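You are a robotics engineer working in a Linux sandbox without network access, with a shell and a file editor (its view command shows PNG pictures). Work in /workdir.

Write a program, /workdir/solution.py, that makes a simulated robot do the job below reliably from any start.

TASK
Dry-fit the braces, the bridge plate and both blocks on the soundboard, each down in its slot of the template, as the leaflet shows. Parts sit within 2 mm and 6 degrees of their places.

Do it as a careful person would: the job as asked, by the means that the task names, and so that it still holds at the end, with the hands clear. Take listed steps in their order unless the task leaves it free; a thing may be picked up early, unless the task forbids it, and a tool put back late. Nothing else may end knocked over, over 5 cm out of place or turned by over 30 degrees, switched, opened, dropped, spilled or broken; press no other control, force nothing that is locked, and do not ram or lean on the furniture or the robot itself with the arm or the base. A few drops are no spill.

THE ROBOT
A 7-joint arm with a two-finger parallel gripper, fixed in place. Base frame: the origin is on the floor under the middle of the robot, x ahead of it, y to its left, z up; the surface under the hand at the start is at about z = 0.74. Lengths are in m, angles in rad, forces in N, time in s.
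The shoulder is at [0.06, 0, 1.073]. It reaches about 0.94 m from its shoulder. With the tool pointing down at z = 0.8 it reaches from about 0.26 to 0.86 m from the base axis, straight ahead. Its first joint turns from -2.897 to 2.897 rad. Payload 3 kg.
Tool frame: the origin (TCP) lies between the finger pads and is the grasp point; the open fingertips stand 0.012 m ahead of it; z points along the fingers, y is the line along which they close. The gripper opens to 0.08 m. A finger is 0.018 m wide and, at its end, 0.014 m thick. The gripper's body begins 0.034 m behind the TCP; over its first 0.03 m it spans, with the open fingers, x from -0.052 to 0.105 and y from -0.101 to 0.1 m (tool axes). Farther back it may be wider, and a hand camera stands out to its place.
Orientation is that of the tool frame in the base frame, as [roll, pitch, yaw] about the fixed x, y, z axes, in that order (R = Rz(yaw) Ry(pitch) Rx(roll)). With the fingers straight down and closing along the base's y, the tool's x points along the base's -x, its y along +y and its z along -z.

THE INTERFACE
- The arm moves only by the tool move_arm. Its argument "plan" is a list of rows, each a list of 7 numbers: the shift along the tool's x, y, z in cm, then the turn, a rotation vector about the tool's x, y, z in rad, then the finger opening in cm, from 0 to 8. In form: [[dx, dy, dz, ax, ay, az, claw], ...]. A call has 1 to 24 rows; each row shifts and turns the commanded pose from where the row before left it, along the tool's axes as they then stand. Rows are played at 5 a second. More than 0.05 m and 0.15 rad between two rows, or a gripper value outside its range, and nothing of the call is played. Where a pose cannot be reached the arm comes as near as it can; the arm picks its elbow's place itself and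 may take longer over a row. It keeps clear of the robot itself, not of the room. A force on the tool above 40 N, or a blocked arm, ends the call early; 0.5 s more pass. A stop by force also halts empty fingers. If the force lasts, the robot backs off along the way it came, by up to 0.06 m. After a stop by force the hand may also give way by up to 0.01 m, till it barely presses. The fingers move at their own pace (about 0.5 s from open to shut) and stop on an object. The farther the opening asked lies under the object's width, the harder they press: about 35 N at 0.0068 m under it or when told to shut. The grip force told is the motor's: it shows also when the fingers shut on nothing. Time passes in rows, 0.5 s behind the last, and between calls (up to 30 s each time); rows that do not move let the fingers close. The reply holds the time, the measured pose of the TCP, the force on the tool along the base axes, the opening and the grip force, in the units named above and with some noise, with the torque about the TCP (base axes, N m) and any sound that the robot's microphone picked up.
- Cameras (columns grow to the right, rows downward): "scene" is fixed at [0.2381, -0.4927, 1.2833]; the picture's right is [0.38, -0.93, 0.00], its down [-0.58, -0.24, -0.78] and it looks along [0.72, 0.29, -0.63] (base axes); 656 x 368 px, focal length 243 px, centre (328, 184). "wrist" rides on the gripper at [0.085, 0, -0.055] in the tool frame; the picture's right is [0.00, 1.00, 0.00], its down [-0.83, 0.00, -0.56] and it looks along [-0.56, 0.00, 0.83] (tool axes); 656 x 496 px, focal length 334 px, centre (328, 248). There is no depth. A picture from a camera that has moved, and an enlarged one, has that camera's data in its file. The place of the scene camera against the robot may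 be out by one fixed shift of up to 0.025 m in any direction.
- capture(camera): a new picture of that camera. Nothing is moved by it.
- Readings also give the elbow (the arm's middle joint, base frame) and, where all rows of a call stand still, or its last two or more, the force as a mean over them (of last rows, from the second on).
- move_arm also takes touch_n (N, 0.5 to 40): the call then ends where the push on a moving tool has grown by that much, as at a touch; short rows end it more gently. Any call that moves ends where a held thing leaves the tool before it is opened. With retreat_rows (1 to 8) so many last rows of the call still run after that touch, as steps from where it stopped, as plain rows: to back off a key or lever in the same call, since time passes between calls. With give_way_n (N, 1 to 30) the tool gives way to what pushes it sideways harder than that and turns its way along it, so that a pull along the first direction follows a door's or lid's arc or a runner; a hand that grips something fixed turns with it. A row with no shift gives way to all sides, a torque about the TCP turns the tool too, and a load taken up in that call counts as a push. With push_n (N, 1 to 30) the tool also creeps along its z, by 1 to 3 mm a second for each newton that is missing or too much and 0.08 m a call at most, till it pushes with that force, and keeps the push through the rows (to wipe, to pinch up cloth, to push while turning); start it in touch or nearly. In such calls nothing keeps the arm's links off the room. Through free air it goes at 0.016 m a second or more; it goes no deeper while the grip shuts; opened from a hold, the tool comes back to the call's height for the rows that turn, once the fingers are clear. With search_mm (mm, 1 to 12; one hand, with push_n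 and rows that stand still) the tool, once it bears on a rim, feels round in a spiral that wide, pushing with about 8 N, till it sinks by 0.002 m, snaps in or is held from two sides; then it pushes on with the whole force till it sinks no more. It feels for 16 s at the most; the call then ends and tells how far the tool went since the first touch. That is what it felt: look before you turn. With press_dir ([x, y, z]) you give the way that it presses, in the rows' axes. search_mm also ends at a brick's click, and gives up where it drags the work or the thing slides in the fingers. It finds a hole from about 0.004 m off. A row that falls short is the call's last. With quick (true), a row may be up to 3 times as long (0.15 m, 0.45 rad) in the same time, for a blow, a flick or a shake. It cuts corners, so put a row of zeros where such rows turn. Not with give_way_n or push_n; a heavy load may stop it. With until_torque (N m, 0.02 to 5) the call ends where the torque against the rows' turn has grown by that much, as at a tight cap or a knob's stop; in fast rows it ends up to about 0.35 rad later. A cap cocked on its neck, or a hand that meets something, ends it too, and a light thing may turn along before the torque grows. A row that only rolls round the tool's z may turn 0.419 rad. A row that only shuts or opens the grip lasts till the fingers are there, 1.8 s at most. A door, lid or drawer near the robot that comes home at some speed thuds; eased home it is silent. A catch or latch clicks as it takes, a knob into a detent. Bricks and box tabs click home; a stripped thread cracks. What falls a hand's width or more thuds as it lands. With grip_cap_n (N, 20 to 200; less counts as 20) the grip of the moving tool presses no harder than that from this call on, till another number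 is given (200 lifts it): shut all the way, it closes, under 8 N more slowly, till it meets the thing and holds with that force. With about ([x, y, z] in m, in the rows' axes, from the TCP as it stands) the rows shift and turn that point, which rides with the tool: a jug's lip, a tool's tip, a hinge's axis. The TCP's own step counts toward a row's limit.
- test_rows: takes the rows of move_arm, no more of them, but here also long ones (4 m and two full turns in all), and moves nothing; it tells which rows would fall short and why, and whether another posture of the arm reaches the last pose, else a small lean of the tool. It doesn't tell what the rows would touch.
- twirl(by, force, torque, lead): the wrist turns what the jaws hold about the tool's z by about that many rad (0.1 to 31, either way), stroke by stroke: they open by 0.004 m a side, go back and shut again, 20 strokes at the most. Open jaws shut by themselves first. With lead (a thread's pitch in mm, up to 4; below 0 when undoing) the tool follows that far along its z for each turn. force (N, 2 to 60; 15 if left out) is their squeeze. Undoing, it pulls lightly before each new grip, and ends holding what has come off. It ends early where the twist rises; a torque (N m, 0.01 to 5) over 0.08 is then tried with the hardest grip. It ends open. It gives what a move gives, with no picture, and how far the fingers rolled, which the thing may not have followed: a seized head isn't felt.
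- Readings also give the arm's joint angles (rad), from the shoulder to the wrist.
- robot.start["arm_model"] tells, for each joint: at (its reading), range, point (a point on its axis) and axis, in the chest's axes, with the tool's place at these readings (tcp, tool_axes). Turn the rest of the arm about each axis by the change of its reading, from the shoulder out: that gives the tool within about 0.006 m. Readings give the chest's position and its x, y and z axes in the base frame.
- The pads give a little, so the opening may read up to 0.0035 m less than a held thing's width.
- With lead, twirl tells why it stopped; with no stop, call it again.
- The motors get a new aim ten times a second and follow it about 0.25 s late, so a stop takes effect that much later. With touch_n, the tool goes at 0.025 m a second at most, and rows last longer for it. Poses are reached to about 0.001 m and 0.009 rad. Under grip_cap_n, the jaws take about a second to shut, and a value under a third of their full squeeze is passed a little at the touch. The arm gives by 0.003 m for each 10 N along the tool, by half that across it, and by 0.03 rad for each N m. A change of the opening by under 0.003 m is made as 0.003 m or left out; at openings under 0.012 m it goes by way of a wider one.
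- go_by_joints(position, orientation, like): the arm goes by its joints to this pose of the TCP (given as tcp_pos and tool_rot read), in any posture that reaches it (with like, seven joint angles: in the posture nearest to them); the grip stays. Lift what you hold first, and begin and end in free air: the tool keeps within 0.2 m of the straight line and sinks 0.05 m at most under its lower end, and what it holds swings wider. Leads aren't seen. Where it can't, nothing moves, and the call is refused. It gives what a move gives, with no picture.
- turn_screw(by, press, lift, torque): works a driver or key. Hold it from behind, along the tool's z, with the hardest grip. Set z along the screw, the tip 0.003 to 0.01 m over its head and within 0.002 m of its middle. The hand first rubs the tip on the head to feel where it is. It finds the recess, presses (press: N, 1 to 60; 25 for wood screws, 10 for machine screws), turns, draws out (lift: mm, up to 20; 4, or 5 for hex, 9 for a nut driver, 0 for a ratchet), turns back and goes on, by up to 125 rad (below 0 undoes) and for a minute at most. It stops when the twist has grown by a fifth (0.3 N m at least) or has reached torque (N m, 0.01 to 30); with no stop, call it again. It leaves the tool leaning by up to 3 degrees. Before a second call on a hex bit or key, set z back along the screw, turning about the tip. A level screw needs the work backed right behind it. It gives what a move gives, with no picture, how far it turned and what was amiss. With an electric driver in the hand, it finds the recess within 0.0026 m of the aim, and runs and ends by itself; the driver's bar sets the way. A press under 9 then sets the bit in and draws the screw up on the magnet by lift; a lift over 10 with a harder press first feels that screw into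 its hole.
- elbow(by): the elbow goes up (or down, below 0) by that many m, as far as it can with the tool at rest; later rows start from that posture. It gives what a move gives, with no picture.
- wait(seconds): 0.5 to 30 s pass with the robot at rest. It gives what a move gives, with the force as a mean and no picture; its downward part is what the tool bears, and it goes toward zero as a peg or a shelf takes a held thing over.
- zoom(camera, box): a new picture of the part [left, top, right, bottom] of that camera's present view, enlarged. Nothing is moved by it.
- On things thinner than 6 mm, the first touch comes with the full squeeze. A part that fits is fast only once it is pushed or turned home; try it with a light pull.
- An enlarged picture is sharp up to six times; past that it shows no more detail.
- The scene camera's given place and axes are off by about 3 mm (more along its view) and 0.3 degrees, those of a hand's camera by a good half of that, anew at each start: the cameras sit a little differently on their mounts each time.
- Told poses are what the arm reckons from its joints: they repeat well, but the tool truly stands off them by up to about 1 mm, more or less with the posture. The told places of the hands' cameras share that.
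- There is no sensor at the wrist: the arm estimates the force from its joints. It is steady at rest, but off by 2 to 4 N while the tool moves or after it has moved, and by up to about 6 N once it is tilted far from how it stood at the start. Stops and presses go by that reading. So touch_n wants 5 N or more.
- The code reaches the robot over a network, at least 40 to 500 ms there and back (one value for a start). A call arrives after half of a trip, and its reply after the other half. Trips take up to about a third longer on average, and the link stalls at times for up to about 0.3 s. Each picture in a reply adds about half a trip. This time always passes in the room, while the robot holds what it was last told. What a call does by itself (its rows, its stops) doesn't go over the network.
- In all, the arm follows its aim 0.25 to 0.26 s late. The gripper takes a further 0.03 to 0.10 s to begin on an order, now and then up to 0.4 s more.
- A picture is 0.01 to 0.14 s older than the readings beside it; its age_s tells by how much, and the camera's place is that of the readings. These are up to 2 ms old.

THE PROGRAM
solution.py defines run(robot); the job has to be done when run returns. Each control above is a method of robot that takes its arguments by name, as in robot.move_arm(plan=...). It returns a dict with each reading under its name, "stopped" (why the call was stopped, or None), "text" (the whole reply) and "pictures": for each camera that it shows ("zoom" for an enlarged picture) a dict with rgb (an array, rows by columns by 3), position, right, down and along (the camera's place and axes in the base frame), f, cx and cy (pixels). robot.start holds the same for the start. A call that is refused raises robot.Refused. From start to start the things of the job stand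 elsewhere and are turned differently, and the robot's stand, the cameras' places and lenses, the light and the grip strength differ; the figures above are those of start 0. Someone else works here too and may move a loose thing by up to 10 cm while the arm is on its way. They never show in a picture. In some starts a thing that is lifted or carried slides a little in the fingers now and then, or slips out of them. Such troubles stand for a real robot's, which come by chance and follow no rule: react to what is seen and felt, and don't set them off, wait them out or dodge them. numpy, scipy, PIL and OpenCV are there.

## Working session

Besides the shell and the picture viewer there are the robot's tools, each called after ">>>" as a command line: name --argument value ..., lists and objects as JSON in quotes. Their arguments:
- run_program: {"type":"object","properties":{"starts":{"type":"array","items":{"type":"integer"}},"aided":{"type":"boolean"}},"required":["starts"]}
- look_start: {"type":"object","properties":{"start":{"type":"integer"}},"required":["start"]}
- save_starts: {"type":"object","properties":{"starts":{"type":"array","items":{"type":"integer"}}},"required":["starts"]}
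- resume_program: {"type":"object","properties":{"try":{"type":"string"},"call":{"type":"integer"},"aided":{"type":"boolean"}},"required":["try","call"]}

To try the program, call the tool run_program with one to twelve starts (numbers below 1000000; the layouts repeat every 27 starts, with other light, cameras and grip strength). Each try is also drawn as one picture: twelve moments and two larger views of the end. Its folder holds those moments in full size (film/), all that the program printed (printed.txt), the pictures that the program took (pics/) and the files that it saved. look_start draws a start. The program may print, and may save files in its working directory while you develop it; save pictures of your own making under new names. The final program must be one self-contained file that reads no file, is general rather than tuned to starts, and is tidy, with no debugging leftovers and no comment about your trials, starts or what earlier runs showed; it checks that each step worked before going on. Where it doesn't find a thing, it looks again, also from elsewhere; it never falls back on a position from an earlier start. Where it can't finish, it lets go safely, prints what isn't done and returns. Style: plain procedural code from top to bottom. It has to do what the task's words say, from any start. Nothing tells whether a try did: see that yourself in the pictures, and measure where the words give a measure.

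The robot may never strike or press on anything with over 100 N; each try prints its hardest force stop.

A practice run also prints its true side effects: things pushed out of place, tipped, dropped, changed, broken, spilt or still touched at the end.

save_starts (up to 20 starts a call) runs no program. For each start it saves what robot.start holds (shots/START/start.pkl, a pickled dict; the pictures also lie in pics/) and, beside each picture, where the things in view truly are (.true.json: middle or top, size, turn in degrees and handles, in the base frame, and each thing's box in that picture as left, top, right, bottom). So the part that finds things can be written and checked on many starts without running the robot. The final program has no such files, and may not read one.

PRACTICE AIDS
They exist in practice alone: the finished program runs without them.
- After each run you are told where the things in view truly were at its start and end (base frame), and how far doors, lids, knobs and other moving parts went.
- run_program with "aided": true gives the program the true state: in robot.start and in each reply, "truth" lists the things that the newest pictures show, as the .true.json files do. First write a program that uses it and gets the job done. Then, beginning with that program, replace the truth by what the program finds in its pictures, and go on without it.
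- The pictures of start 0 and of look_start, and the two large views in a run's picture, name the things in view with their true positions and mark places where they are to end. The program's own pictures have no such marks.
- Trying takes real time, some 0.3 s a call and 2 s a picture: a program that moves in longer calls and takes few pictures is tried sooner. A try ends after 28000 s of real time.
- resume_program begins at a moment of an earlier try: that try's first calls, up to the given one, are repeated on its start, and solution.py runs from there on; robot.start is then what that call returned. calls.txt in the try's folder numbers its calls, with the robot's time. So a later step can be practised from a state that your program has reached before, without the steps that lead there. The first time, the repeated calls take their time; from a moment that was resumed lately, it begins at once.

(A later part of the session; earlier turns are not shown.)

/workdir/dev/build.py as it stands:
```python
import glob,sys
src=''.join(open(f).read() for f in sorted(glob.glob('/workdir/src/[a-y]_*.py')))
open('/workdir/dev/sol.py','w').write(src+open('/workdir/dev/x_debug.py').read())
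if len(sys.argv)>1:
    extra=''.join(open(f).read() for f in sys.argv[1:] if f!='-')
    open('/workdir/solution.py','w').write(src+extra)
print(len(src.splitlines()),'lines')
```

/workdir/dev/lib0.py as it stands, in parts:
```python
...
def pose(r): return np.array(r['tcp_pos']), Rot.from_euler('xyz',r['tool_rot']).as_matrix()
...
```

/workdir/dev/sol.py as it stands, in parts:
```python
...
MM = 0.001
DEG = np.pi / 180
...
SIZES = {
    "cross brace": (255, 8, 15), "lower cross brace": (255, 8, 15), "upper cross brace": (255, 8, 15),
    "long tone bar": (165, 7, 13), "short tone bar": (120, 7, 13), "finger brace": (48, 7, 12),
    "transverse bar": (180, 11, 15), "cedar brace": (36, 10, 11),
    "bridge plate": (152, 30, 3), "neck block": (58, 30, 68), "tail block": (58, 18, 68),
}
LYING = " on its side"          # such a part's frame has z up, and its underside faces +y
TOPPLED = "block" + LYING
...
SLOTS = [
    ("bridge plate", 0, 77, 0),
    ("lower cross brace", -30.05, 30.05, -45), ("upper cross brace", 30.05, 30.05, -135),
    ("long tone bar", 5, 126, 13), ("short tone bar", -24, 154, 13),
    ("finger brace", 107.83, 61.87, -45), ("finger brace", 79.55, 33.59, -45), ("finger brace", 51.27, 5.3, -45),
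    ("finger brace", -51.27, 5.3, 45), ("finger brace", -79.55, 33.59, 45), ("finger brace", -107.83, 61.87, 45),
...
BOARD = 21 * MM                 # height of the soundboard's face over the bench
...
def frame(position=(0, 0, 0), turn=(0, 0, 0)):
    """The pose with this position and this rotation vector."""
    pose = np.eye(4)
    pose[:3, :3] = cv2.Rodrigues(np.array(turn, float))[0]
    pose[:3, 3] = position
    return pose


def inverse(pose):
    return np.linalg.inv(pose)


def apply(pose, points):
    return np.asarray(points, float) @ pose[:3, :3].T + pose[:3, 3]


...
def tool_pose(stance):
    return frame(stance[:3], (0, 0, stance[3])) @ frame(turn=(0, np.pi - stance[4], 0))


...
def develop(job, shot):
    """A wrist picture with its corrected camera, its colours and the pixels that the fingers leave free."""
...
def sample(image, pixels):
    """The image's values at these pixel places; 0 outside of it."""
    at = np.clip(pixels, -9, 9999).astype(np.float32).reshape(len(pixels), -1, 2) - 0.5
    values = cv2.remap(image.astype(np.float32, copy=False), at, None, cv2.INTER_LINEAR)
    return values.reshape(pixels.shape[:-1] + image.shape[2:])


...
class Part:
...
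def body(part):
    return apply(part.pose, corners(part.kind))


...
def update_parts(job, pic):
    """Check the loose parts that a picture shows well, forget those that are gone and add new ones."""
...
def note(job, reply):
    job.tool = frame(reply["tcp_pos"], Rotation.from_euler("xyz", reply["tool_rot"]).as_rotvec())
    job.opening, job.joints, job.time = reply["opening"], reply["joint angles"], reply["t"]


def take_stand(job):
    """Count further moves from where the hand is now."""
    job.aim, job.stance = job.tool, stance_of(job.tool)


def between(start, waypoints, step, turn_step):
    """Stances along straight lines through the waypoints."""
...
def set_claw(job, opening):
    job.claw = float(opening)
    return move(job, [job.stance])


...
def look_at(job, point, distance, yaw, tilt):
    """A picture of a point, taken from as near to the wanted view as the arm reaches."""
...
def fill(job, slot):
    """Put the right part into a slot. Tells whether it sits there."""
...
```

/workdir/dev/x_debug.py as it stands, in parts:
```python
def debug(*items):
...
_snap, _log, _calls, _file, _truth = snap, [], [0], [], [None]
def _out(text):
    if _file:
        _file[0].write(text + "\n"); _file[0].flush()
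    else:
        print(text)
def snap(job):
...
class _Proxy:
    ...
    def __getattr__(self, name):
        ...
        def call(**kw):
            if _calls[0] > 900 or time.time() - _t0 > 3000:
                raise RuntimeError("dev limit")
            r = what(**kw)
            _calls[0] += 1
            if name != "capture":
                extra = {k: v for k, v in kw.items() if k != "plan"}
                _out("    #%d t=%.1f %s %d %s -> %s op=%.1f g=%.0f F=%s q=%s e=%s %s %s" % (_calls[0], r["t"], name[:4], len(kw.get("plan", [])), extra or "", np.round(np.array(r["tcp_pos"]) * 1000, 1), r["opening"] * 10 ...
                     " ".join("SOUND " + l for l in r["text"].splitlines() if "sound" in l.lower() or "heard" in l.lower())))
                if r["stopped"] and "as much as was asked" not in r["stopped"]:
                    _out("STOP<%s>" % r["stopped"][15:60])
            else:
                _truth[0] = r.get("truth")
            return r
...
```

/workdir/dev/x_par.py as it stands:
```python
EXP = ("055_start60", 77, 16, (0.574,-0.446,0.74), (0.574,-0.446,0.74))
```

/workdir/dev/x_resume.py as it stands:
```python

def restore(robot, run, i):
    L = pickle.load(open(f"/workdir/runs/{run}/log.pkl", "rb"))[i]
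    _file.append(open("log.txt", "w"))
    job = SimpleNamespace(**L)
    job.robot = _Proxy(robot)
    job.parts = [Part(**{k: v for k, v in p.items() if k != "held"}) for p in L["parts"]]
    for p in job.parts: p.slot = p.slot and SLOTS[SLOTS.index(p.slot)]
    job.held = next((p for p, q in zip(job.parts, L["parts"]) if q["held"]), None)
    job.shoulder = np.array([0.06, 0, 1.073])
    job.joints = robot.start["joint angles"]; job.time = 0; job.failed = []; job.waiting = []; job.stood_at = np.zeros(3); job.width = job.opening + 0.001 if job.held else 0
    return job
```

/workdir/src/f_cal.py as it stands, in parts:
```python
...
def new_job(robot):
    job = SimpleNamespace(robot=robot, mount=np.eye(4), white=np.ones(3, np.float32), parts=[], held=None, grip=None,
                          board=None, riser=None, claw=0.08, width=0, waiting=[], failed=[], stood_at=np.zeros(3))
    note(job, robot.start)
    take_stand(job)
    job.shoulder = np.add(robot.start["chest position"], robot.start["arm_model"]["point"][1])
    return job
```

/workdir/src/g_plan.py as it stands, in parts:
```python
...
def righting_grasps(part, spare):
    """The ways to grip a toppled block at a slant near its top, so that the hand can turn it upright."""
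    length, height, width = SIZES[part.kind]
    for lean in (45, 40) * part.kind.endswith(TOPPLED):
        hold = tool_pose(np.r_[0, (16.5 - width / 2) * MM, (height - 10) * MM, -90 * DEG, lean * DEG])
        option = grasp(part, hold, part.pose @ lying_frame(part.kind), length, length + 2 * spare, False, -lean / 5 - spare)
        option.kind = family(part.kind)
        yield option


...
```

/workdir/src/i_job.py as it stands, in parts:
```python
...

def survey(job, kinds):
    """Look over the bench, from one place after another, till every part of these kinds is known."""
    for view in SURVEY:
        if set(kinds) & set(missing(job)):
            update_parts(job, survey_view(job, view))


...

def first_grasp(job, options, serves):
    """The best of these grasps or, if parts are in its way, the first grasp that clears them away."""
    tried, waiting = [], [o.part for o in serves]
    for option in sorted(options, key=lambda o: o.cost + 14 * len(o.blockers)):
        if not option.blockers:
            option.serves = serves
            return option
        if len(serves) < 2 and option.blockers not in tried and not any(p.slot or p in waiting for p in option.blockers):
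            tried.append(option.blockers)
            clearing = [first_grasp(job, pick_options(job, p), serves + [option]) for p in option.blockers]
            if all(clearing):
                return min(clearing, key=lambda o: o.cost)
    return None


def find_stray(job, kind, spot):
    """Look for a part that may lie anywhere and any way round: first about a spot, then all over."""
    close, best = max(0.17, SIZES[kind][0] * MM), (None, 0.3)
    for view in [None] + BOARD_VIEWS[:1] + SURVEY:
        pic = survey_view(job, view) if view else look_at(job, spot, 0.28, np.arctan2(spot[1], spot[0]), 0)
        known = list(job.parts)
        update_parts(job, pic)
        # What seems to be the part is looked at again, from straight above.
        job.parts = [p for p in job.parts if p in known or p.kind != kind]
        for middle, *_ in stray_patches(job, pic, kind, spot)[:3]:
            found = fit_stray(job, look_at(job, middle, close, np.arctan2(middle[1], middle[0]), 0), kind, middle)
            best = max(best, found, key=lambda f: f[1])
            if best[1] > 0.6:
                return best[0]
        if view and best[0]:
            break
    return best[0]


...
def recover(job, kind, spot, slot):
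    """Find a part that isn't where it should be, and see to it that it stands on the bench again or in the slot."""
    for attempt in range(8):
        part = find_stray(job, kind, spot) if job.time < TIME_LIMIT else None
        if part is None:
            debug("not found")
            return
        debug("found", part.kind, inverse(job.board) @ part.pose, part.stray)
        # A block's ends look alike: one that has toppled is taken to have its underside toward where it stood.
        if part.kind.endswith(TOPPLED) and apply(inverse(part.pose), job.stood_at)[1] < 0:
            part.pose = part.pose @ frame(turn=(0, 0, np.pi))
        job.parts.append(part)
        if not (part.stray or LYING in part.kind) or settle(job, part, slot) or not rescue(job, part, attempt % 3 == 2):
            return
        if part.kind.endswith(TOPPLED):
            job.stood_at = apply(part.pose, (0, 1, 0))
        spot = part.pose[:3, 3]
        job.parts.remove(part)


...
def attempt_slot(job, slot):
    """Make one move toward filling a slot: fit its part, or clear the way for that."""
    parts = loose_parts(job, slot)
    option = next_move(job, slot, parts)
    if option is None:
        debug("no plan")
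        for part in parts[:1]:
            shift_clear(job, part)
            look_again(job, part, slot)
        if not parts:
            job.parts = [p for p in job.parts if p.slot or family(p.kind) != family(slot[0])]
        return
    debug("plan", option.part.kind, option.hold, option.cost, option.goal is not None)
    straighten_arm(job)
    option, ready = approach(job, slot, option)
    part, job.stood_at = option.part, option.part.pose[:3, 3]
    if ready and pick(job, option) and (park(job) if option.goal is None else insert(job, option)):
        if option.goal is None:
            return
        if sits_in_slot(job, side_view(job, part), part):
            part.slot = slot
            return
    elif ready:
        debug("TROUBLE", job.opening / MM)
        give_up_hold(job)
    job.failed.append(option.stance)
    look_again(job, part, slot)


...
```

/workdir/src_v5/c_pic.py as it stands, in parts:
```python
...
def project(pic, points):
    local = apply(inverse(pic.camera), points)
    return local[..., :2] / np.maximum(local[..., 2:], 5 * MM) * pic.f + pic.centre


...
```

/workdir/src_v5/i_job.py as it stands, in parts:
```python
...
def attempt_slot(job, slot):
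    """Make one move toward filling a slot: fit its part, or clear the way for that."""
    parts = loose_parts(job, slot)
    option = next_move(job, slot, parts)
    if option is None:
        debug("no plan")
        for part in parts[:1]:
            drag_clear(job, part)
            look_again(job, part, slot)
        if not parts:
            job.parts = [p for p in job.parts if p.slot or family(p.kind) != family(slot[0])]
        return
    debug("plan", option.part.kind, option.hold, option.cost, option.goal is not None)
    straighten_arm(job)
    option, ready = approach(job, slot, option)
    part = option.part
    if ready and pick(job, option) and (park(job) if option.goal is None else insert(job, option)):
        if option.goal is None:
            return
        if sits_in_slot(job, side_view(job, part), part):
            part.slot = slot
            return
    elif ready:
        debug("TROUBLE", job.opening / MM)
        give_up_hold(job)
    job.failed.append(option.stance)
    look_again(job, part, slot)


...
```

View /workdir/runs/059_start60/film.png

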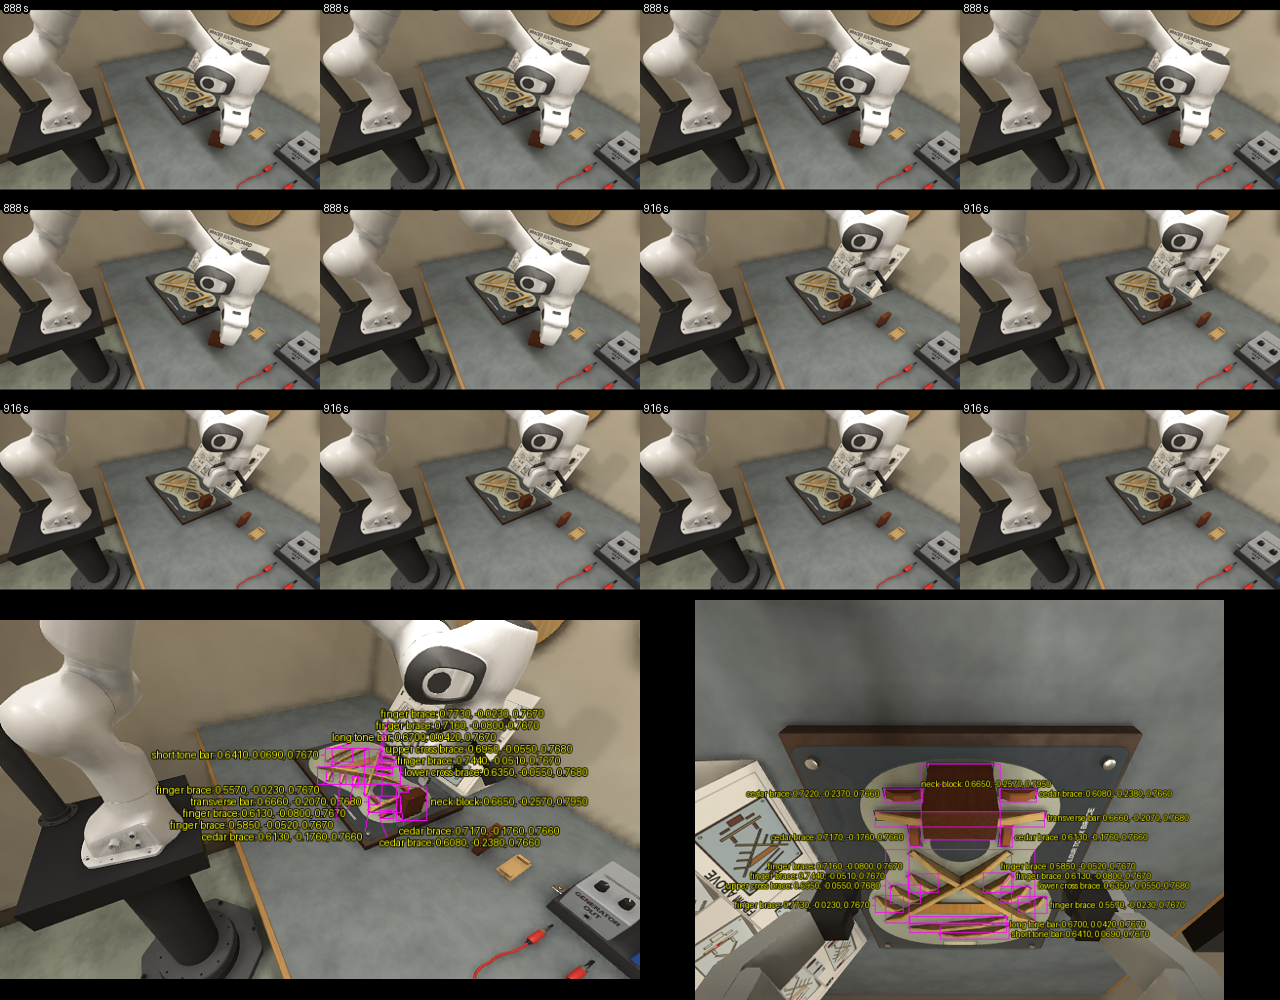

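```bash
cd /workdir; cat > dev/x_fault.py <<'E'

# development only: let go of the held part in mid-carry, to practise the recovery
_move = move
_faults = []     # (kind word, share of the way)
def move(job, waypoints, step=35 * MM, **options):
    if job.held and len(waypoints) > 2 and _faults and _faults[0][0] in job.held.kind and job.held.pose[2, 2] > 0.9 and job.grip[2, 2] < -0.9 and LYING not in job.held.kind:
        share = _faults.pop(0)[1]
        stances = between(job.stance, waypoints, step, 0.13)
        k = max(1, int(share * len(stances)))
        poses = [job.aim] + [tool_pose(s) for s in stances[:k + 2]][:24]
        shifts = [inverse(a) @ b for a, b in zip(poses, poses[1:])]
        rows = [[*map(float, s[:3, 3] * 100), *map(float, Rotation.from_matrix(s[:3, :3]).as_rotvec()), 0 if i < min(k, 22) else job.width * 100 + 1.0] for i, s in enumerate(shifts)]
        note(job, job.robot.move_arm(plan=rows)); take_stand(job)
        _out("FAULT %s %.2f" % (job.held.kind, share))
        set_claw(job, 0)
        return False
    return _move(job, waypoints, step, **options)
_find_stray = find_stray
def find_stray(job, kind, spot):
    p = _find_stray(job, kind, spot)
    if p: debug("TRUTH", p, [(t["name"], t.get("tilt")) for t in _truth[0] or [] if "block" in t["name"]])
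    return p
E
cat > dev/x_exp2.py <<'E'

def run(robot):
    RUN, PIC, SLOT, FAULTS = EXP
    job = restore(robot, RUN, PIC); note(job, robot.start); take_stand(job)
    _faults.extend(FAULTS)
    try:
        update_parts(job, snap(job))
        for s in SLOT:
            print(fill(job, SLOTS[s]))
    except Exception:
        print(traceback.format_exc())
E
echo 'EXP = ("055_start60", 76, (16,17), [("neck",0.15),("neck",0.3),("tail",0.15),("tail",0.3)])' > dev/x_par.py; python3 dev/build.py dev/x_debug.py dev/x_resume.py dev/x_par.py dev/x_fault.py dev/x_exp2.py
```

```text
1503 lines
```

>>> resume_program --try "055_start60" --call 372 --aided true

```text
start 60: the program ran to its end; ended at 1196 s after 148 calls; force stops 0; side effects: none; picture: runs/060_start60/film.png
truly, at the start (base frame, m): lower cross brace middle [0.566, 0.201, 0.748], turned -5.0 degrees; upper cross brace middle [0.607, 0.243, 0.747], turned 3.0 degrees; transverse bar middle [0.607, 0.284, 0.747], turned -4.0 degrees; long tone bar middle [0.613, 0.347, 0.746], turned 1.0 degrees; short tone bar middle [0.673, 0.389, 0.746], turned -4.0 degrees; finger brace middle [0.505, -0.318, 0.746], turned -22.0 degrees; finger brace middle [0.656, -0.336, 0.746], turned 16.0 degrees; finger brace middle [0.437, -0.3, 0.746], turned -18.0 degrees; finger brace middle [0.637, -0.397, 0.746], turned -5.0 degrees; finger brace middle [0.551, -0.376, 0.746], turned -5.0 degrees; finger brace middle [0.626, -0.452, 0.746], turned 14.0 degrees; cedar brace middle [0.519, -0.5, 0.745], turned -28.0 degrees; cedar brace middle [0.512, -0.457, 0.745], turned 36.0 degrees; cedar brace middle [0.445, -0.47, 0.745], turned 7.0 degrees; cedar brace middle [0.652, -0.536, 0.745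], turned -7.0 degrees; neck block middle [0.782, -0.342, 0.774], turned -77.0 degrees
truly, at the end (base frame, m): 
True
True
```

```bash
cd /workdir; grep -v "^    #\|  stray\|  pic" runs/060_start60/log.txt | cut -c1-200
```

```text
slot ('neck block', 0, -172, 0)
plan neck block [0.0 -0.0 52.0 | -180.0 0.0 0.0] 0.26 True
FAULT neck block 0.15
TROUBLE 0.00
TRUTH neck b T(neck [ 0 -1] z-21/-21 t0) [('neck block', 0), ('tail block', 0)]
found neck block [-62.4 -367.0 -20.9 | 0.0 0.0 134.5] False
plan neck block [0.0 -0.0 52.0 | -180.0 0.0 0.0] 0.26 True
FAULT neck block 0.30
TROUBLE 0.00
TRUTH neck b T(neck [-1 -2] z-21/-21 t90) [('neck block', 90), ('tail block', 0)]
found neck block on its side [-28.1 -298.2 -21.0 | -0.0 0.0 142.5] False
TRUTH neck b T(neck [-1 -2] z-21/-21 t90) [('neck block', 90), ('tail block', 0)]
found neck block on its side [-120.6 -360.8 -21.0 | -0.0 0.0 134.7] False
TRUTH neck b T(neck [-1 -2] z-21/-21 t0) [('neck block', 0), ('tail block', 0)]
found neck block [-149.3 -401.0 -21.0 | 0.0 0.0 134.0] False
plan neck block [0.0 -0.0 52.0 | -180.0 0.0 0.0] 0.27 True
held [0.3 0.1 0.0 | -0.0 0.0 -0.4] 0.68 0.97 [1 1]
board [-0.4 0.5 -0.4 | -0.0 -0.0 0.0] 29
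down [0.0 0.1 0.5 | 0.0 -0.2 -0.0]
board [-0.0 -0.9 -2.3 | -0.1 -0.0 0.0] 24
seated neck b T(neck [-1 -1] z0/0 t0) [-0.3 0.4 -0.2 | -0.0 0.0 -0.8] 0.92 0.58 1.00
slot ('tail block', 0, 207, 0)
plan tail block [-11.2 0.0 53.1 | 0.0 172.0 0.0] 1.60 True
FAULT tail block 0.15
TROUBLE 0.00
TRUTH tail b T(tail [0 1] z-21/-21 t0) [('neck block', 0), ('tail block', 0)]
found tail block [92.3 -320.8 -21.0 | -0.0 0.0 5.0] False
plan tail block [-1.7 0.0 53.1 | 0.0 172.0 0.0] 0.96 True
FAULT tail block 0.30
TROUBLE 0.00
TRUTH tail b T(tail [1 2] z-21/-21 t90) [('neck block', 0), ('tail block', 90)]
found tail block on its side [69.7 -291.8 -21.0 | -0.0 0.0 -1.0] False
TRUTH tail b T(tail [1 2] z-21/-21 t90) [('neck block', 0), ('tail block', 90)]
found tail block on its side [-59.8 -400.5 -21.0 | -0.0 0.0 -0.3] False
TRUTH tail b T(tail [ 0 -1] z-21/-21 t180) [('neck block', 0), ('tail block', 180)]
found tail block [-88.5 -440.5 -21.0 | -0.0 0.0 135.1] False
plan tail block [-0.0 0.0 52.0 | 0.0 180.0 0.0] 0.26 True
held [0.6 -0.7 0.0 | 0.0 -0.0 -0.2] 0.78 0.99 [1 1]
board [0.5 1.3 0.1 | 0.0 -0.0 0.0] 20
down [-0.0 -0.0 2.5 | -0.3 0.1 -0.1]
STOP<3: it sank and bears again, or is held from t>
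feel [-0.4  3.9 -0.1]
board [-0.0 0.0 0.0 | 0.0 0.0 -0.0] 0
seated tail b T(shor [23 52] z0/-55 t0) [-0.3 -0.3 -0.1 | -0.0 0.0 0.1] 0.46 0.75 1.00
```

View /workdir/runs/060_start60/film.png

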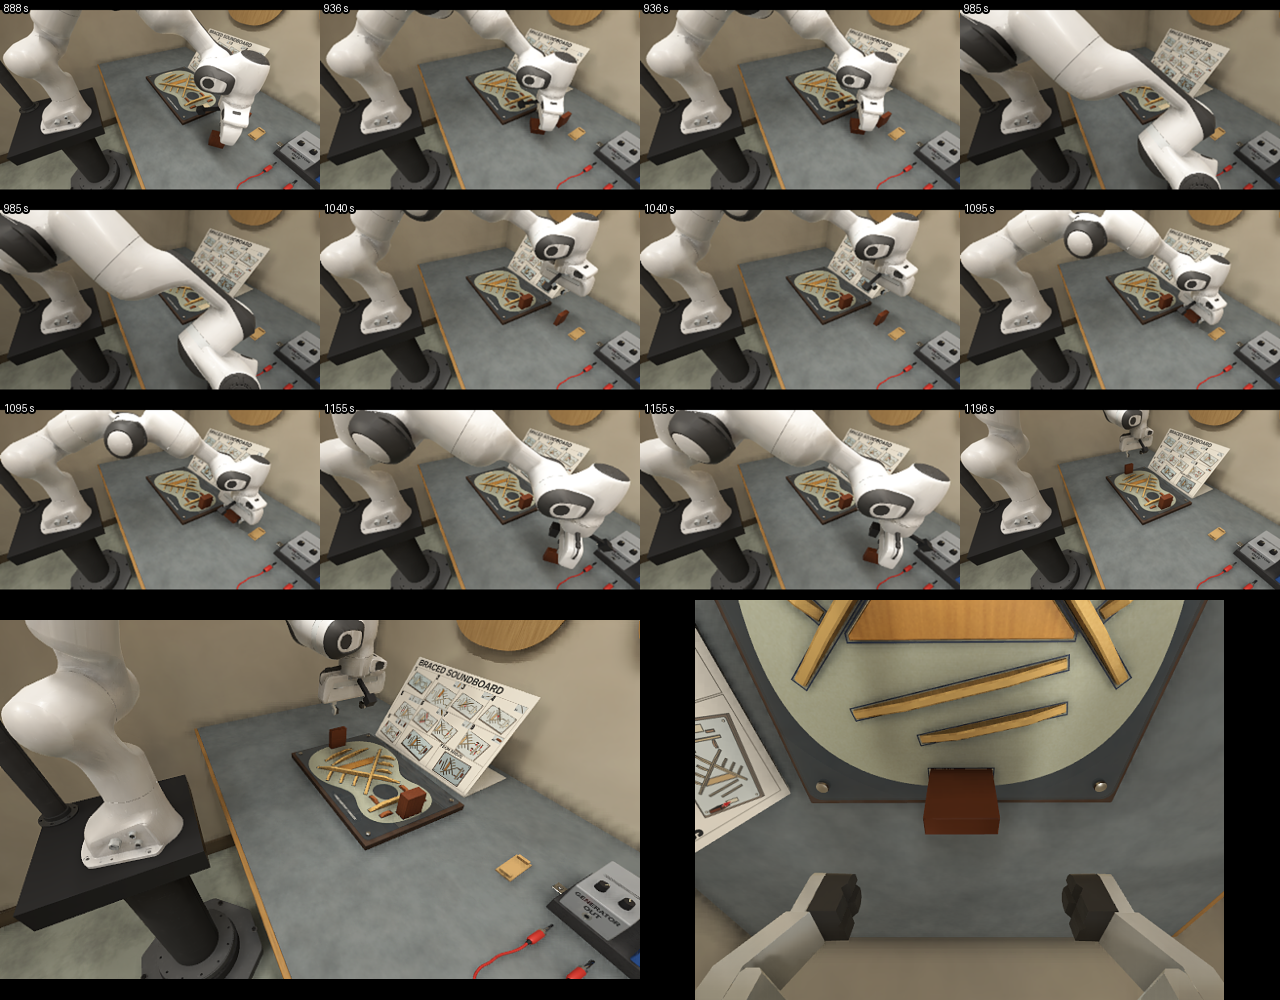

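```bash
cd /workdir; grep -n "FAULT\|TRUTH\|  pic" -B1 runs/060_start60/log.txt | cut -c1-130 | sed -n 1,90p; tail -3 runs/060_start60/calls.txt; ls runs/060_start60/pics | head -40
```

```text
1:  pic 0
--
4-    #2 t=890.4 move 3  -> [ 574.2 -445.6  847.6] op=38.0 g=0 F=[ 1. -2. -1.] q=[-0.4  0.7 -0.4  1.7  0.4  0.8 -0.1] e=[ 29 -12 1
5:  pic 1
--
10-    #8 t=900.6 move 3  -> [ 599.2 -392.8  847.4] op=39.7 g=0 F=[ 1. -1. -1.] q=[-0.3  0.7 -0.4  1.7  0.3  0.8 -0.3] e=[ 29 -10 
11:FAULT neck block 0.15
--
16-    #12 t=906.9 move 8  -> [ 601.2 -393.1  986. ] op=79.8 g=0 F=[ 1.  1. -2.] q=[-0.4  0.8 -0.4  1.1  0.2  1.7 -0.2] e=[ 30 -13
17:  pic 2
18-    #14 t=910.4 move 9  -> [ 613.7 -475.5  826. ] op=79.8 g=0 F=[-0. -1. -2.] q=[-0.5  1.1 -0.4  1.1  0.3  1.3 -0.2] e=[ 32 -17
19:  pic 3
--
21-  stray neck block 0 [-62.4 -367.1 -20.9 | -0.1 0.1 134.5] 1.00 1.00
22:TRUTH neck b T(neck [ 0 -1] z-21/-21 t0) [('neck block', 0), ('tail block', 0)]
--
25-    #16 t=913.4 move 4  -> [ 602.2 -452.3  846.3] op=38.0 g=0 F=[ 1. -2. -1.] q=[-0.4  0.8 -0.4  1.5  0.4  0.9 -0.1] e=[ 31 -13
26:  pic 4
--
31-    #22 t=923.3 move 4  -> [ 628.9 -368.9  846.6] op=39.7 g=0 F=[ 2. -1. -1.] q=[-0.3  0.7 -0.3  1.7  0.3  0.8 -0.3] e=[ 30  -9
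32:FAULT neck block 0.30
--
37-    #26 t=929.4 move 8  -> [ 629.9 -370.5  986.2] op=80.0 g=0 F=[ 1. -1. -1.] q=[-0.4  0.8 -0.4  1.   0.2  1.7 -0.1] e=[ 31 -13
38:  pic 5
39-    #28 t=933.0 move 8  -> [ 646.7 -392.6  826.4] op=80.0 g=0 F=[ 1. -2. -1.] q=[-0.3  0.9 -0.4  1.3  0.3  1.2 -0.2] e=[ 33 -12
40:  pic 6
--
46-  stray neck block 0 [-41.7 -296.1 -15.3 | 7.9 10.1 50.7] 1.00 0.57
47:TRUTH neck b T(neck [-1 -2] z-21/-21 t90) [('neck block', 90), ('tail block', 0)]
--
59-    #40 t=958.6 move 9  -> [ 545.  -446.9  930.4] op=79.6 g=0 F=[ 1. -0. -3.] q=[-0.5  0.8 -0.4  1.3  0.2  1.5 -0.2] e=[ 29 -15
60:  pic 7
61-    #42 t=961.7 move 6  -> [ 565.7 -466.7  822.7] op=79.6 g=0 F=[ 1. -1.  0.] q=[-0.5  1.1 -0.4  1.1  0.3  1.5 -0.2] e=[ 31 -18
62:  pic 8
--
68-  stray neck block 0 [-131.6 -350.4 -15.6 | 19.1 7.4 44.4] 1.00 0.59
69:TRUTH neck b T(neck [-1 -2] z-21/-21 t90) [('neck block', 90), ('tail block', 0)]
--
81-    #54 t=993.4 move 19  -> [ 515.1 -486.5  930.9] op=79.8 g=0 F=[ 1. -0. -1.] q=[-0.7  0.8 -0.2  1.2  0.1  1.5 -0.1] e=[ 26 -1
82:  pic 9
83-    #56 t=996.2 move 7  -> [ 542.1 -514.7  822.7] op=79.8 g=0 F=[ 2. -1. -1.] q=[-0.7  1.1 -0.2  0.9  0.1  1.5 -0.1] e=[ 28 -22
84:  pic 10
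--
86-  stray neck block 0 [-149.1 -401.5 -20.7 | -0.5 0.4 134.0] 1.00 1.00
87:TRUTH neck b T(neck [-1 -2] z-21/-21 t0) [('neck block', 0), ('tail block', 0)]
--
90-    #58 t=999.6 move 6  -> [ 515.2 -486.7  846.7] op=37.8 g=0 F=[ 1. -2. -2.] q=[-0.7  0.7 -0.2  1.7  0.2  0.8 -0.1] e=[ 25 -16
91:  pic 11
--
96-    #64 t=1011.2 move 10  -> [ 664.1 -258.1  831.5] op=29.6 g=41 F=[ 1. -2. -1.] q=[-0.4  0.6  0.   1.8 -0.   0.7 -0.4] e=[ 29 
97:  pic 12
--
106-    #71 t=1024.1 move 16  -> [ 664.9 -317.   926.6] op=80.0 g=0 F=[ 1. -1. -1.] q=[-0.7  0.6  0.3  1.6 -0.1  1.  -2. ] e=[ 25 
107:  pic 13
--
112-    #73 t=1028.7 move 16  -> [ 748.3 -421.   847.1] op=26.0 g=0 F=[ 1. -1. -1.] q=[-0.6  1.1  0.   1.   0.1  1.  -0.7] e=[ 32 
113:  pic 14
--
118-    #79 t=1040.0 move 5  -> [ 734.8 -354.1  911.6] op=28.3 g=0 F=[ 1. -1. -2.] q=[-0.5  0.8  0.   1.3  0.1  0.9 -0.6] e=[ 30 -
119:FAULT tail block 0.15
--
124-    #83 t=1046.2 move 9  -> [ 681.9 -321.9 1035. ] op=79.8 g=0 F=[ 1. -1. -1.] q=[-0.4  0.5 -0.1  1.5  0.1  1.2 -0.1] e=[ 26  
125:  pic 15
--
127-    #86 t=1054.6 move 6  -> [ 778.7 -402.2  823.2] op=79.8 g=0 F=[ 1. -2. -0.] q=[-0.4  1.2 -0.1  0.8 -0.4  1.  -1.7] e=[ 35 -
128:  pic 16
--
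134-  stray tail block on its side 0 [94.7 -303.9 -7.2 | -21.2 11.1 89.7] 1.00 0.60
135:TRUTH tail b T(tail [0 1] z-21/-21 t0) [('neck block', 0), ('tail block', 0)]
--
139-    #89 t=1062.3 move 1  -> [ 754.8 -406.5  847.3] op=25.8 g=0 F=[ 1. -0.  1.] q=[-0.5  1.1 -0.   1.   0.1  1.  -0.7] e=[ 33 -
140:  pic 17
--
145-    #95 t=1073.7 move 8  -> [ 725.6 -242.6  913.2] op=28.6 g=0 F=[ 1. -1. -0.] q=[-0.3  0.6 -0.   1.7  0.1  0.8 -0.5] e=[ 29  
146:FAULT tail block 0.30
--
151-    #99 t=1080.3 move 8  -> [ 693.6 -229.8 1048.2] op=80.0 g=0 F=[ 1. -2. -0.] q=[-0.3  0.6 -0.1  1.3  0.   1.5 -0. ] e=[ 28  
152:  pic 18
153-    #101 t=1084.7 move 13  -> [ 727.6 -380.8  826.6] op=80.0 g=0 F=[ 1. -2. -1.] q=[-0.4  1.  -0.1  1.1  0.1  1.  -0.1] e=[ 33
154:  pic 19
--
158-  stray tail block on its side 0 [69.7 -291.8 -20.7 | -0.3 0.1 -1.2] 1.00 1.00
159:TRUTH tail b T(tail [1 2] z-21/-21 t90) [('neck block', 0), ('tail block', 90)]
--
171-    #113 t=1109.9 move 11  -> [ 576.2 -462.9  926.9] op=80.0 g=0 F=[ 1. -1. -1.] q=[-0.6  0.7 -0.2  1.4  0.1  1.3 -0.1] e=[ 27
172:  pic 20
173-    #115 t=1112.6 move 6  -> [ 613.7 -495.9  826. ] op=80.0 g=0 F=[ 1. -1. -1.] q=[-0.6  1.1 -0.2  1.   0.1  1.3 -0.1] e=[ 30 
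174:  pic 21
--
178-  stray tail block on its side 0 [-59.8 -400.6 -20.8 | -0.1 0.2 -0.3] 1.00 1.00
518 1192.2 s move_arm
519 1196.0 s move_arm
520 1196.0 s capture
422_wrist.json
422_wrist.png
423_wrist.json
423_wrist.png
425_wrist.json
425_wrist.png
435_wrist.json
435_wrist.png
437_wrist.json
437_wrist.png
439_wrist.json
439_wrist.png
449_wrist.json
449_wrist.png
451_wrist.json
451_wrist.png
464_wrist.json
464_wrist.png
466_wrist.json
466_wrist.png
479_wrist.json
479_wrist.png
481_wrist.json
481_wrist.png
483_wrist.json
483_wrist.png
489_wrist.json
489_wrist.png
496_wrist.json
496_wrist.png
498_wrist.json
498_wrist.png
509_wrist.json
509_wrist.png
512_wrist.json
512_wrist.png
515_wrist.json
515_wrist.png
525_wrist.json
525_wrist.png
```

```bash
cd /workdir; cat src/c_pic.py | sed -n 1,106p; cat > dev/x_exp3.py <<'E'

def run(robot):
    job = restore(robot, "060_start60", 19); note(job, robot.start); take_stand(job)
    pose = job.board @ frame((69.7 * MM, -291.8 * MM, -BOARD), (0, 0, -1 * DEG))
    part = Part("tail block" + LYING, pose); job.parts.append(part)
    for k, (yaw, tilt, dist) in enumerate([(0, 0, 0.14), (0, 40, 0.16), (-60, 45, 0.16), (60, 45, 0.16)]):
        pic = look_at(job, apply(pose, (0, 0, 0.009)), dist, yaw * DEG, tilt * DEG)
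        px = project(pic, body(part))
        lo, hi = px.min(0) - 12, px.max(0) + 12
        r = robot.zoom(camera="wrist", box=[int(lo[0]), int(lo[1]), int(hi[0]), int(hi[1])])
        z = r["pictures"]["zoom"]
        print(z["rgb"].shape, z["f"])
        cv2.imwrite(f"zz{k}.png", z["rgb"][..., ::-1])
E
python3 dev/build.py dev/x_debug.py dev/x_resume.py dev/x_exp3.py
```

```text
# ---------------------------------------------------------------- pictures

def develop(job, shot):
    """A wrist picture with its corrected camera, its colours and the pixels that the fingers leave free."""
    told = frame(shot["position"])
    left, _, right = np.linalg.svd(np.column_stack([shot["right"], shot["down"], shot["along"]]))
    told[:3, :3] = left @ right
    rgb = shot["rgb"].astype(np.float32) * job.white
    light = cv2.GaussianBlur(rgb.sum(2), (0, 0), 0.8) + 20
    pic = SimpleNamespace(told=told, camera=told @ job.mount, f=shot["f"], centre=np.array([shot["cx"], shot["cy"]]),
                          rgb=rgb, light=light, chroma=(rgb[..., 0] - rgb[..., 2]) / light, tool=job.tool)
    half = job.opening / MM / 2
    fingers = [apply(job.tool, np.array([(x, side * (half + y), z) for x, y, z in piece]) * MM)
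               for side in (-1, 1) for piece in FINGER_SHAPE]
    pic.free = ~cover(pic, fingers, 3)
    return pic


def snap(job):
    return develop(job, job.robot.capture(camera="wrist")["pictures"]["wrist"])


def project(pic, points):
    local = apply(inverse(pic.camera), points)
    return local[..., :2] / np.maximum(local[..., 2:], 5 * MM) * pic.f + pic.centre


def cast(pic, points, height):
    """Where the camera's rays through these points meet a level plane."""
    eye = pic.camera[:3, 3]
    rays = points - eye
    return eye + rays * (height - eye[2]) / np.minimum(rays[..., 2:], -MM)


def sample(image, pixels):
    """The image's values at these pixel places; 0 outside of it."""
    at = np.clip(pixels, -9, 9999).astype(np.float32).reshape(len(pixels), -1, 2) - 0.5
    values = cv2.remap(image.astype(np.float32, copy=False), at, None, cv2.INTER_LINEAR)
    return values.reshape(pixels.shape[:-1] + image.shape[2:])


def paint(mask, outlines, grow=0):
    """Fill the convex hull of each set of pixel places, grown by some pixels."""
    for outline in outlines:
        hull = cv2.convexHull(np.round((np.clip(outline, -3000, 3000) - 0.5) * 8).astype(np.int32))
        cv2.fillConvexPoly(mask, hull, 1, shift=3)
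        if grow:
            cv2.polylines(mask, [hull], True, 1, 2 * grow, shift=3)
    return mask


def cover(pic, bodies, grow=0):
    """The pixels that convex bodies hide."""
    return paint(np.zeros(pic.chroma.shape, np.uint8), [project(pic, b) for b in bodies], grow) > 0


def from_above(pic, image, corner, cells, cell):
    """The image as it lies on a level plane: columns along x and rows along y from a corner."""
    x, y = np.meshgrid(np.arange(cells[0]) + 0.5, np.arange(cells[1]) + 0.5)
    return sample(image, project(pic, corner + cell * np.dstack([x, y, 0 * x])))


def search_across(pic, image, points, directions, reach, order):
    """Look across model lines for the strongest fall (order 1) or dark line (order 2) of an image.

    Gives the search directions, the offsets in pixels, and the values before, at and behind each find.
    """
    pixels = project(pic, points)
    tangent = project(pic, points + MM * directions) - pixels
    normals = tangent[:, ::-1] * (1, -1) / (np.linalg.norm(tangent, axis=1, keepdims=True) + 1e-9)
    span = np.clip(reach * pic.f / np.linalg.norm(points - pic.camera[:3, 3], axis=1), 2, 60)[:, None]
    steps = np.arange(-span.max() - 5, span.max() + 5, 0.25)
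    profile = sample(image, pixels[:, None] + steps[:, None] * normals[:, None])
    response = gaussian_filter1d(profile, 4.5, axis=1, order=order) * (-1) ** order
    best = np.argmax(np.where(abs(steps) <= span, response * (1 - 0.4 * (steps / span) ** 2), -np.inf), 1)
    rows = np.arange(len(best))
    low, peak, high = (response[rows, best + k] for k in (-1, 0, 1))
    between = np.clip((low - high) / (2 * np.minimum(low - 2 * peak + high, -1e-9)), -1, 1)
    return normals, steps[best] + 0.25 * between, [profile[rows, best + k] for k in (-12, 0, 12)]


def fit_pose(pic, pose, spread, reaches, measure):
    """Move a pose till a model's lines lie on what measure(pose, reach) finds in the picture.

    spread tells how far it may be off in each of its own six freedoms. Gives the pose and the
    remaining miss, in pixels, of each model point in view (infinite where nothing was found).
    """
    change, miss = np.zeros(6), np.zeros(0)
    for reach in reaches:
        now = pose @ frame(change[:3], change[3:])
        points, normals, offsets, found = measure(now, reach)
        if found.sum() < 4:
            return now, np.full(len(points), np.inf)
        pixels = project(pic, apply(now, points))
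        slopes = np.column_stack([((project(pic, apply(now @ frame(e[:3], e[3:]), points)) - pixels) * normals).sum(1)
                                  for e in np.eye(6) * 1e-5]) / 1e-5
        step = np.zeros(6)
        for scale in np.geomspace(max(2, reach * 1500), max(0.5, reach * 300), 5):
            weights = found / (1 + ((offsets - slopes @ step) / scale) ** 2)
            step = np.linalg.solve(slopes.T * weights @ slopes + np.diag(np.power(spread, -2.0)),
                                   slopes.T * weights @ offsets - change / np.square(spread))
        change += step
        miss = np.where(found, abs(offsets - slopes @ step), np.inf)
    return pose @ frame(change[:3], change[3:]), miss
1503 lines
```

>>> resume_program --try "060_start60" --call 474 --aided true

```text
start 60: the program ran to its end; ended at 1097 s after 12 calls; force stops 0; side effects: none; picture: runs/061_start60/film.png
truly, at the start (base frame, m): lower cross brace middle [0.566, 0.201, 0.748], turned -5.0 degrees; upper cross brace middle [0.607, 0.243, 0.747], turned 3.0 degrees; transverse bar middle [0.607, 0.284, 0.747], turned -4.0 degrees; long tone bar middle [0.613, 0.347, 0.746], turned 1.0 degrees; short tone bar middle [0.673, 0.389, 0.746], turned -4.0 degrees; finger brace middle [0.505, -0.318, 0.746], turned -22.0 degrees; finger brace middle [0.656, -0.336, 0.746], turned 16.0 degrees; finger brace middle [0.437, -0.3, 0.746], turned -18.0 degrees; finger brace middle [0.637, -0.397, 0.746], turned -5.0 degrees; finger brace middle [0.551, -0.376, 0.746], turned -5.0 degrees; finger brace middle [0.626, -0.452, 0.746], turned 14.0 degrees; cedar brace middle [0.519, -0.5, 0.745], turned -28.0 degrees; cedar brace middle [0.512, -0.457, 0.745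], turned 36.0 degrees; cedar brace middle [0.445, -0.47, 0.745], turned 7.0 degrees; cedar brace middle [0.652, -0.536, 0.745], turned -7.0 degrees; neck block middle [0.782, -0.342, 0.774], turned -77.0 degrees
truly, at the end (base frame, m): lower cross brace middle [0.635, -0.055, 0.768], turned -45.0 degrees; upper cross brace middle [0.695, -0.055, 0.768], turned -135.0 degrees; transverse bar middle [0.666, -0.207, 0.768], turned 0.0 degrees; long tone bar middle [0.67, 0.042, 0.767], turned 13.0 degrees; short tone bar middle [0.641, 0.069, 0.767], turned 13.0 degrees; finger brace middle [0.557, -0.023, 0.767], turned 45.0 degrees; finger brace middle [0.613, -0.08, 0.767], turned 46.0 degrees; finger brace middle [0.585, -0.052, 0.767], turned 45.0 degrees; finger brace middle [0.744, -0.051, 0.767], turned -45.0 degrees; finger brace middle [0.716, -0.08, 0.767], turned -45.0 degrees; finger brace middle [0.773, -0.023, 0.767], turned -45.0 degrees; cedar brace middle [0.717, -0.176, 0.766], turned -90.0 degrees; cedar brace middle [0.613, -0.176, 0.766], turned 90.0 degrees; cedar brace middle [0.722, -0.237, 0.766], turned 0.0 degrees; cedar brace middle [0.608, -0.238, 0.766], turned 0.0 degrees; neck block middle [0.665, -0.257, 0.795], turned -89.0 degrees
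(496, 656, 3) 1023.9
(496, 656, 3) 1160.8
(496, 656, 3) 916.4
(496, 656, 3) 926.7
```

```bash
cd /workdir; python3 - <<'E'
import cv2, numpy as np
ims=[cv2.imread(f"runs/061_start60/zz{k}.png") for k in range(4)]
m=np.vstack([np.hstack(ims[:2]),np.hstack(ims[2:])])
m=np.uint8(255*(m/255.)**0.7)
cv2.imwrite("pics/m.png",m)
E
```

```text
(no output)
```

View /workdir/pics/m.png

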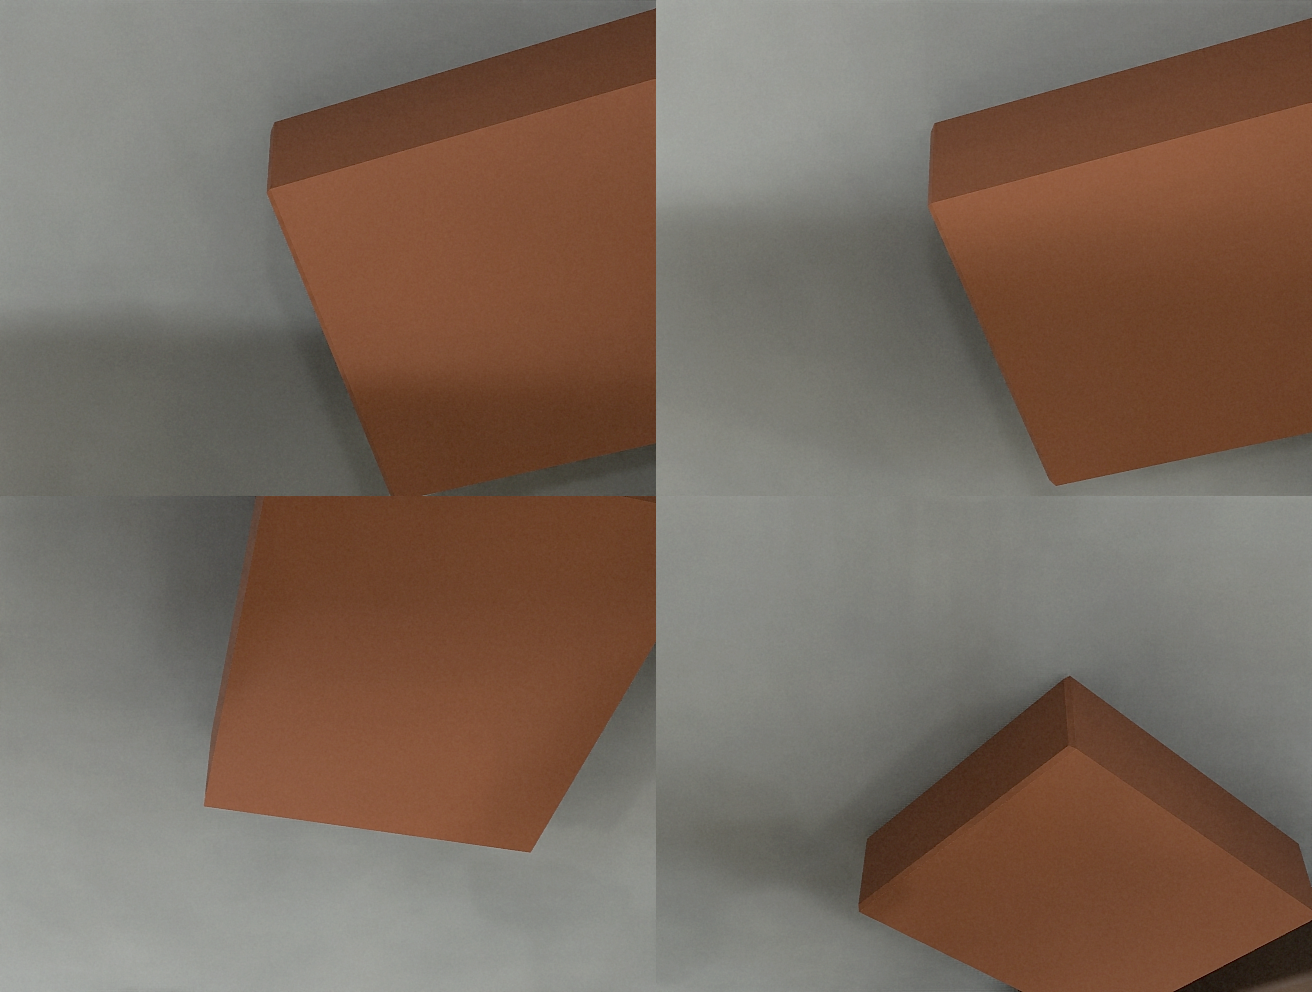

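```bash
cd /workdir; python3 - <<'E'
import glob,re,collections
n=0;c=collections.Counter()
for f in sorted(glob.glob('runs/0[3-5]*/log.txt')):
    t=open(f).read()
    if "slot ('bridge" not in t or "slot ('tail" not in t: continue
    n+=1
    kind=None
    for l in t.splitlines():
        if l.startswith('plan '): kind=l[5:l.index('[')]
        if l.startswith('STOP<') and 'left the tool' in l: print(f[5:-8],kind); c[kind]+=1
print(n,c)
E
python3 - <<'E'
import re
p='/workdir/src/i_job.py'
s=open(p).read()
old=s[s.index("        # A block's ends look alike"):s.index("        job.parts.append(part)\n        if not (part.stray")]
s=s.replace(old,"")
s=s.replace('''        job.parts.append(part)
        if not (part.stray or LYING''','''        job.parts.append(part)
        if part.kind.endswith(TOPPLED) and not part.stray:
            read_bevel(job, part)
        if not (part.stray or LYING''')
s=s.replace('''        if part.kind.endswith(TOPPLED):
            job.stood_at = apply(part.pose, (0, 1, 0))
''','')
s=s.replace('''    part, job.stood_at = option.part, option.part.pose[:3, 3]
''','''    part = option.part
''')
s=s.replace('''def first_grasp(job''','''def read_bevel(job, part):
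    """Look down on a toppled block to tell its top from its underside. If that fails, it has to be moved first."""
    length, _, height = np.array(SIZES[part.kind]) * MM
    pic = view_down(job, apply(part.pose, (0, 0, height)), 0.15)
    pixels, cut = np.int32(project(pic, body(part))), 0
    if abs(apply(inverse(part.pose), pic.camera[:3, 3])[:2]).max() < length / 2:
        shot = job.robot.zoom(camera="wrist", box=np.r_[pixels.min(0) - 10, pixels.max(0) + 10].tolist())
        cut = bevel_side(develop(job, shot["pictures"]["zoom"]), part)
    debug("bevel", cut / MM)
    part.pose, part.stray = part.pose @ frame(turn=(0, 0, np.pi * (cut > 0))), abs(cut) < 0.2 * MM


def first_grasp(job''',1)
s=s.replace("look_at(job, spot, 0.28, np.arctan2(spot[1], spot[0]), 0)","view_down(job, spot, 0.28)")
s=s.replace("look_at(job, middle, close, np.arctan2(middle[1], middle[0]), 0)","view_down(job, middle, close)")
s=s.replace('''def survey(job, kinds):''','''def view_down(job, point, distance):
    return look_at(job, point, distance, np.arctan2(point[1], point[0]), 0)


def survey(job, kinds):''')
open(p,'w').write(s)
p='/workdir/src/d_parts.py'
s=open(p).read()
s+='''

def bevel_side(pic, part):
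    """By how much more a toppled block's corners are cut off toward its +y than toward its -y, seen from above."""
    length, width, height = np.array(SIZES[part.kind]) * MM
    x, y = np.meshgrid(*[np.arange(-7, 4, 0.1) * MM] * 2)
    chroma, cut = cv2.GaussianBlur(pic.chroma, (0, 0), 1), 0
    for a, b in product((1, -1), repeat=2):
        spots = np.dstack([a * (length / 2 + x), b * (width / 2 + y), 0 * x + height])
        values = sample(chroma, project(pic, apply(part.pose, spots)))
        wood = values >= (values[:20, :20].mean() + values[-10:, -10:].mean()) / 2
        cut += b * (x[wood].max() + y[wood].max() - (x + y)[wood].max()) / 2
    return cut
'''
open(p,'w').write(s)
p='/workdir/src/f_cal.py'
s=open(p).read()
s=s.replace(", stood_at=np.zeros(3))",")")
open(p,'w').write(s)
p='/workdir/src/g_plan.py'
s=open(p).read()
s=s.replace("for lean in (45, 40) * part.kind.endswith(TOPPLED):","for lean in (45, 40) * (part.kind.endswith(TOPPLED) and not part.stray):")
open(p,'w').write(s)
E
grep -n "stood_at" src/*; grep -n "def recover" -A18 src/i_job.py
```

```text
047_start26 cedar brace 
047_start26 tail block 
047_start7 cedar brace 
051_start30 upper cross brace 
051_start30 transverse bar 
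051_start32 transverse bar 
051_start37 bridge plate 
051_start37 cedar brace 
052_start47 tail block 
055_start60 lower cross brace 
055_start60 transverse bar 
055_start60 cedar brace 
055_start60 neck block 
055_start66 cedar brace 
055_start68 neck block 
055_start74 long tone bar 
055_start74 finger brace 
055_start74 finger brace 
38 Counter({'cedar brace ': 5, 'transverse bar ': 3, 'tail block ': 2, 'neck block ': 2, 'finger brace ': 2, 'upper cross brace ': 1, 'bridge plate ': 1, 'lower cross brace ': 1, 'long tone bar ': 1})
108:def recover(job, kind, spot, slot):
109-    """Find a part that isn't where it should be, and see to it that it stands on the bench again or in the slot."""
110-    for attempt in range(8):
111-        part = find_stray(job, kind, spot) if job.time < TIME_LIMIT else None
112-        if part is None:
113-            debug("not found")
114-            return
115-        debug("found", part.kind, inverse(job.board) @ part.pose, part.stray)
116-        job.parts.append(part)
117-        if part.kind.endswith(TOPPLED) and not part.stray:
118-            read_bevel(job, part)
119-        if not (part.stray or LYING in part.kind) or settle(job, part, slot) or not rescue(job, part, attempt % 3 == 2):
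120-            return
121-        spot = part.pose[:3, 3]
122-        job.parts.remove(part)
123-
124-
125-def next_move(job, slot, parts, facing=None):
126-    """The grasp to make next: one that takes a part to the slot, or else one that makes this possible."""
```

```bash
cd /workdir; sed -i 's/ job.stood_at = np.zeros(3);//' dev/x_resume.py; python3 - <<'E'
p='/workdir/dev/x_debug.py'
s=open(p).read()
s=s.replace('if name != "capture":','if name == "zoom":\n                pass\n            elif name != "capture":')
open(p,'w').write(s)
E
echo 'EXP = ("055_start60", 76, (16,17), [("neck",0.35),("neck",0.5),("neck",0.3),("tail",0.3),("tail",0.15),("tail",0.45)])' > dev/x_par.py; python3 dev/build.py dev/x_debug.py dev/x_resume.py dev/x_par.py dev/x_fault.py dev/x_exp2.py
```

```text
1529 lines
```

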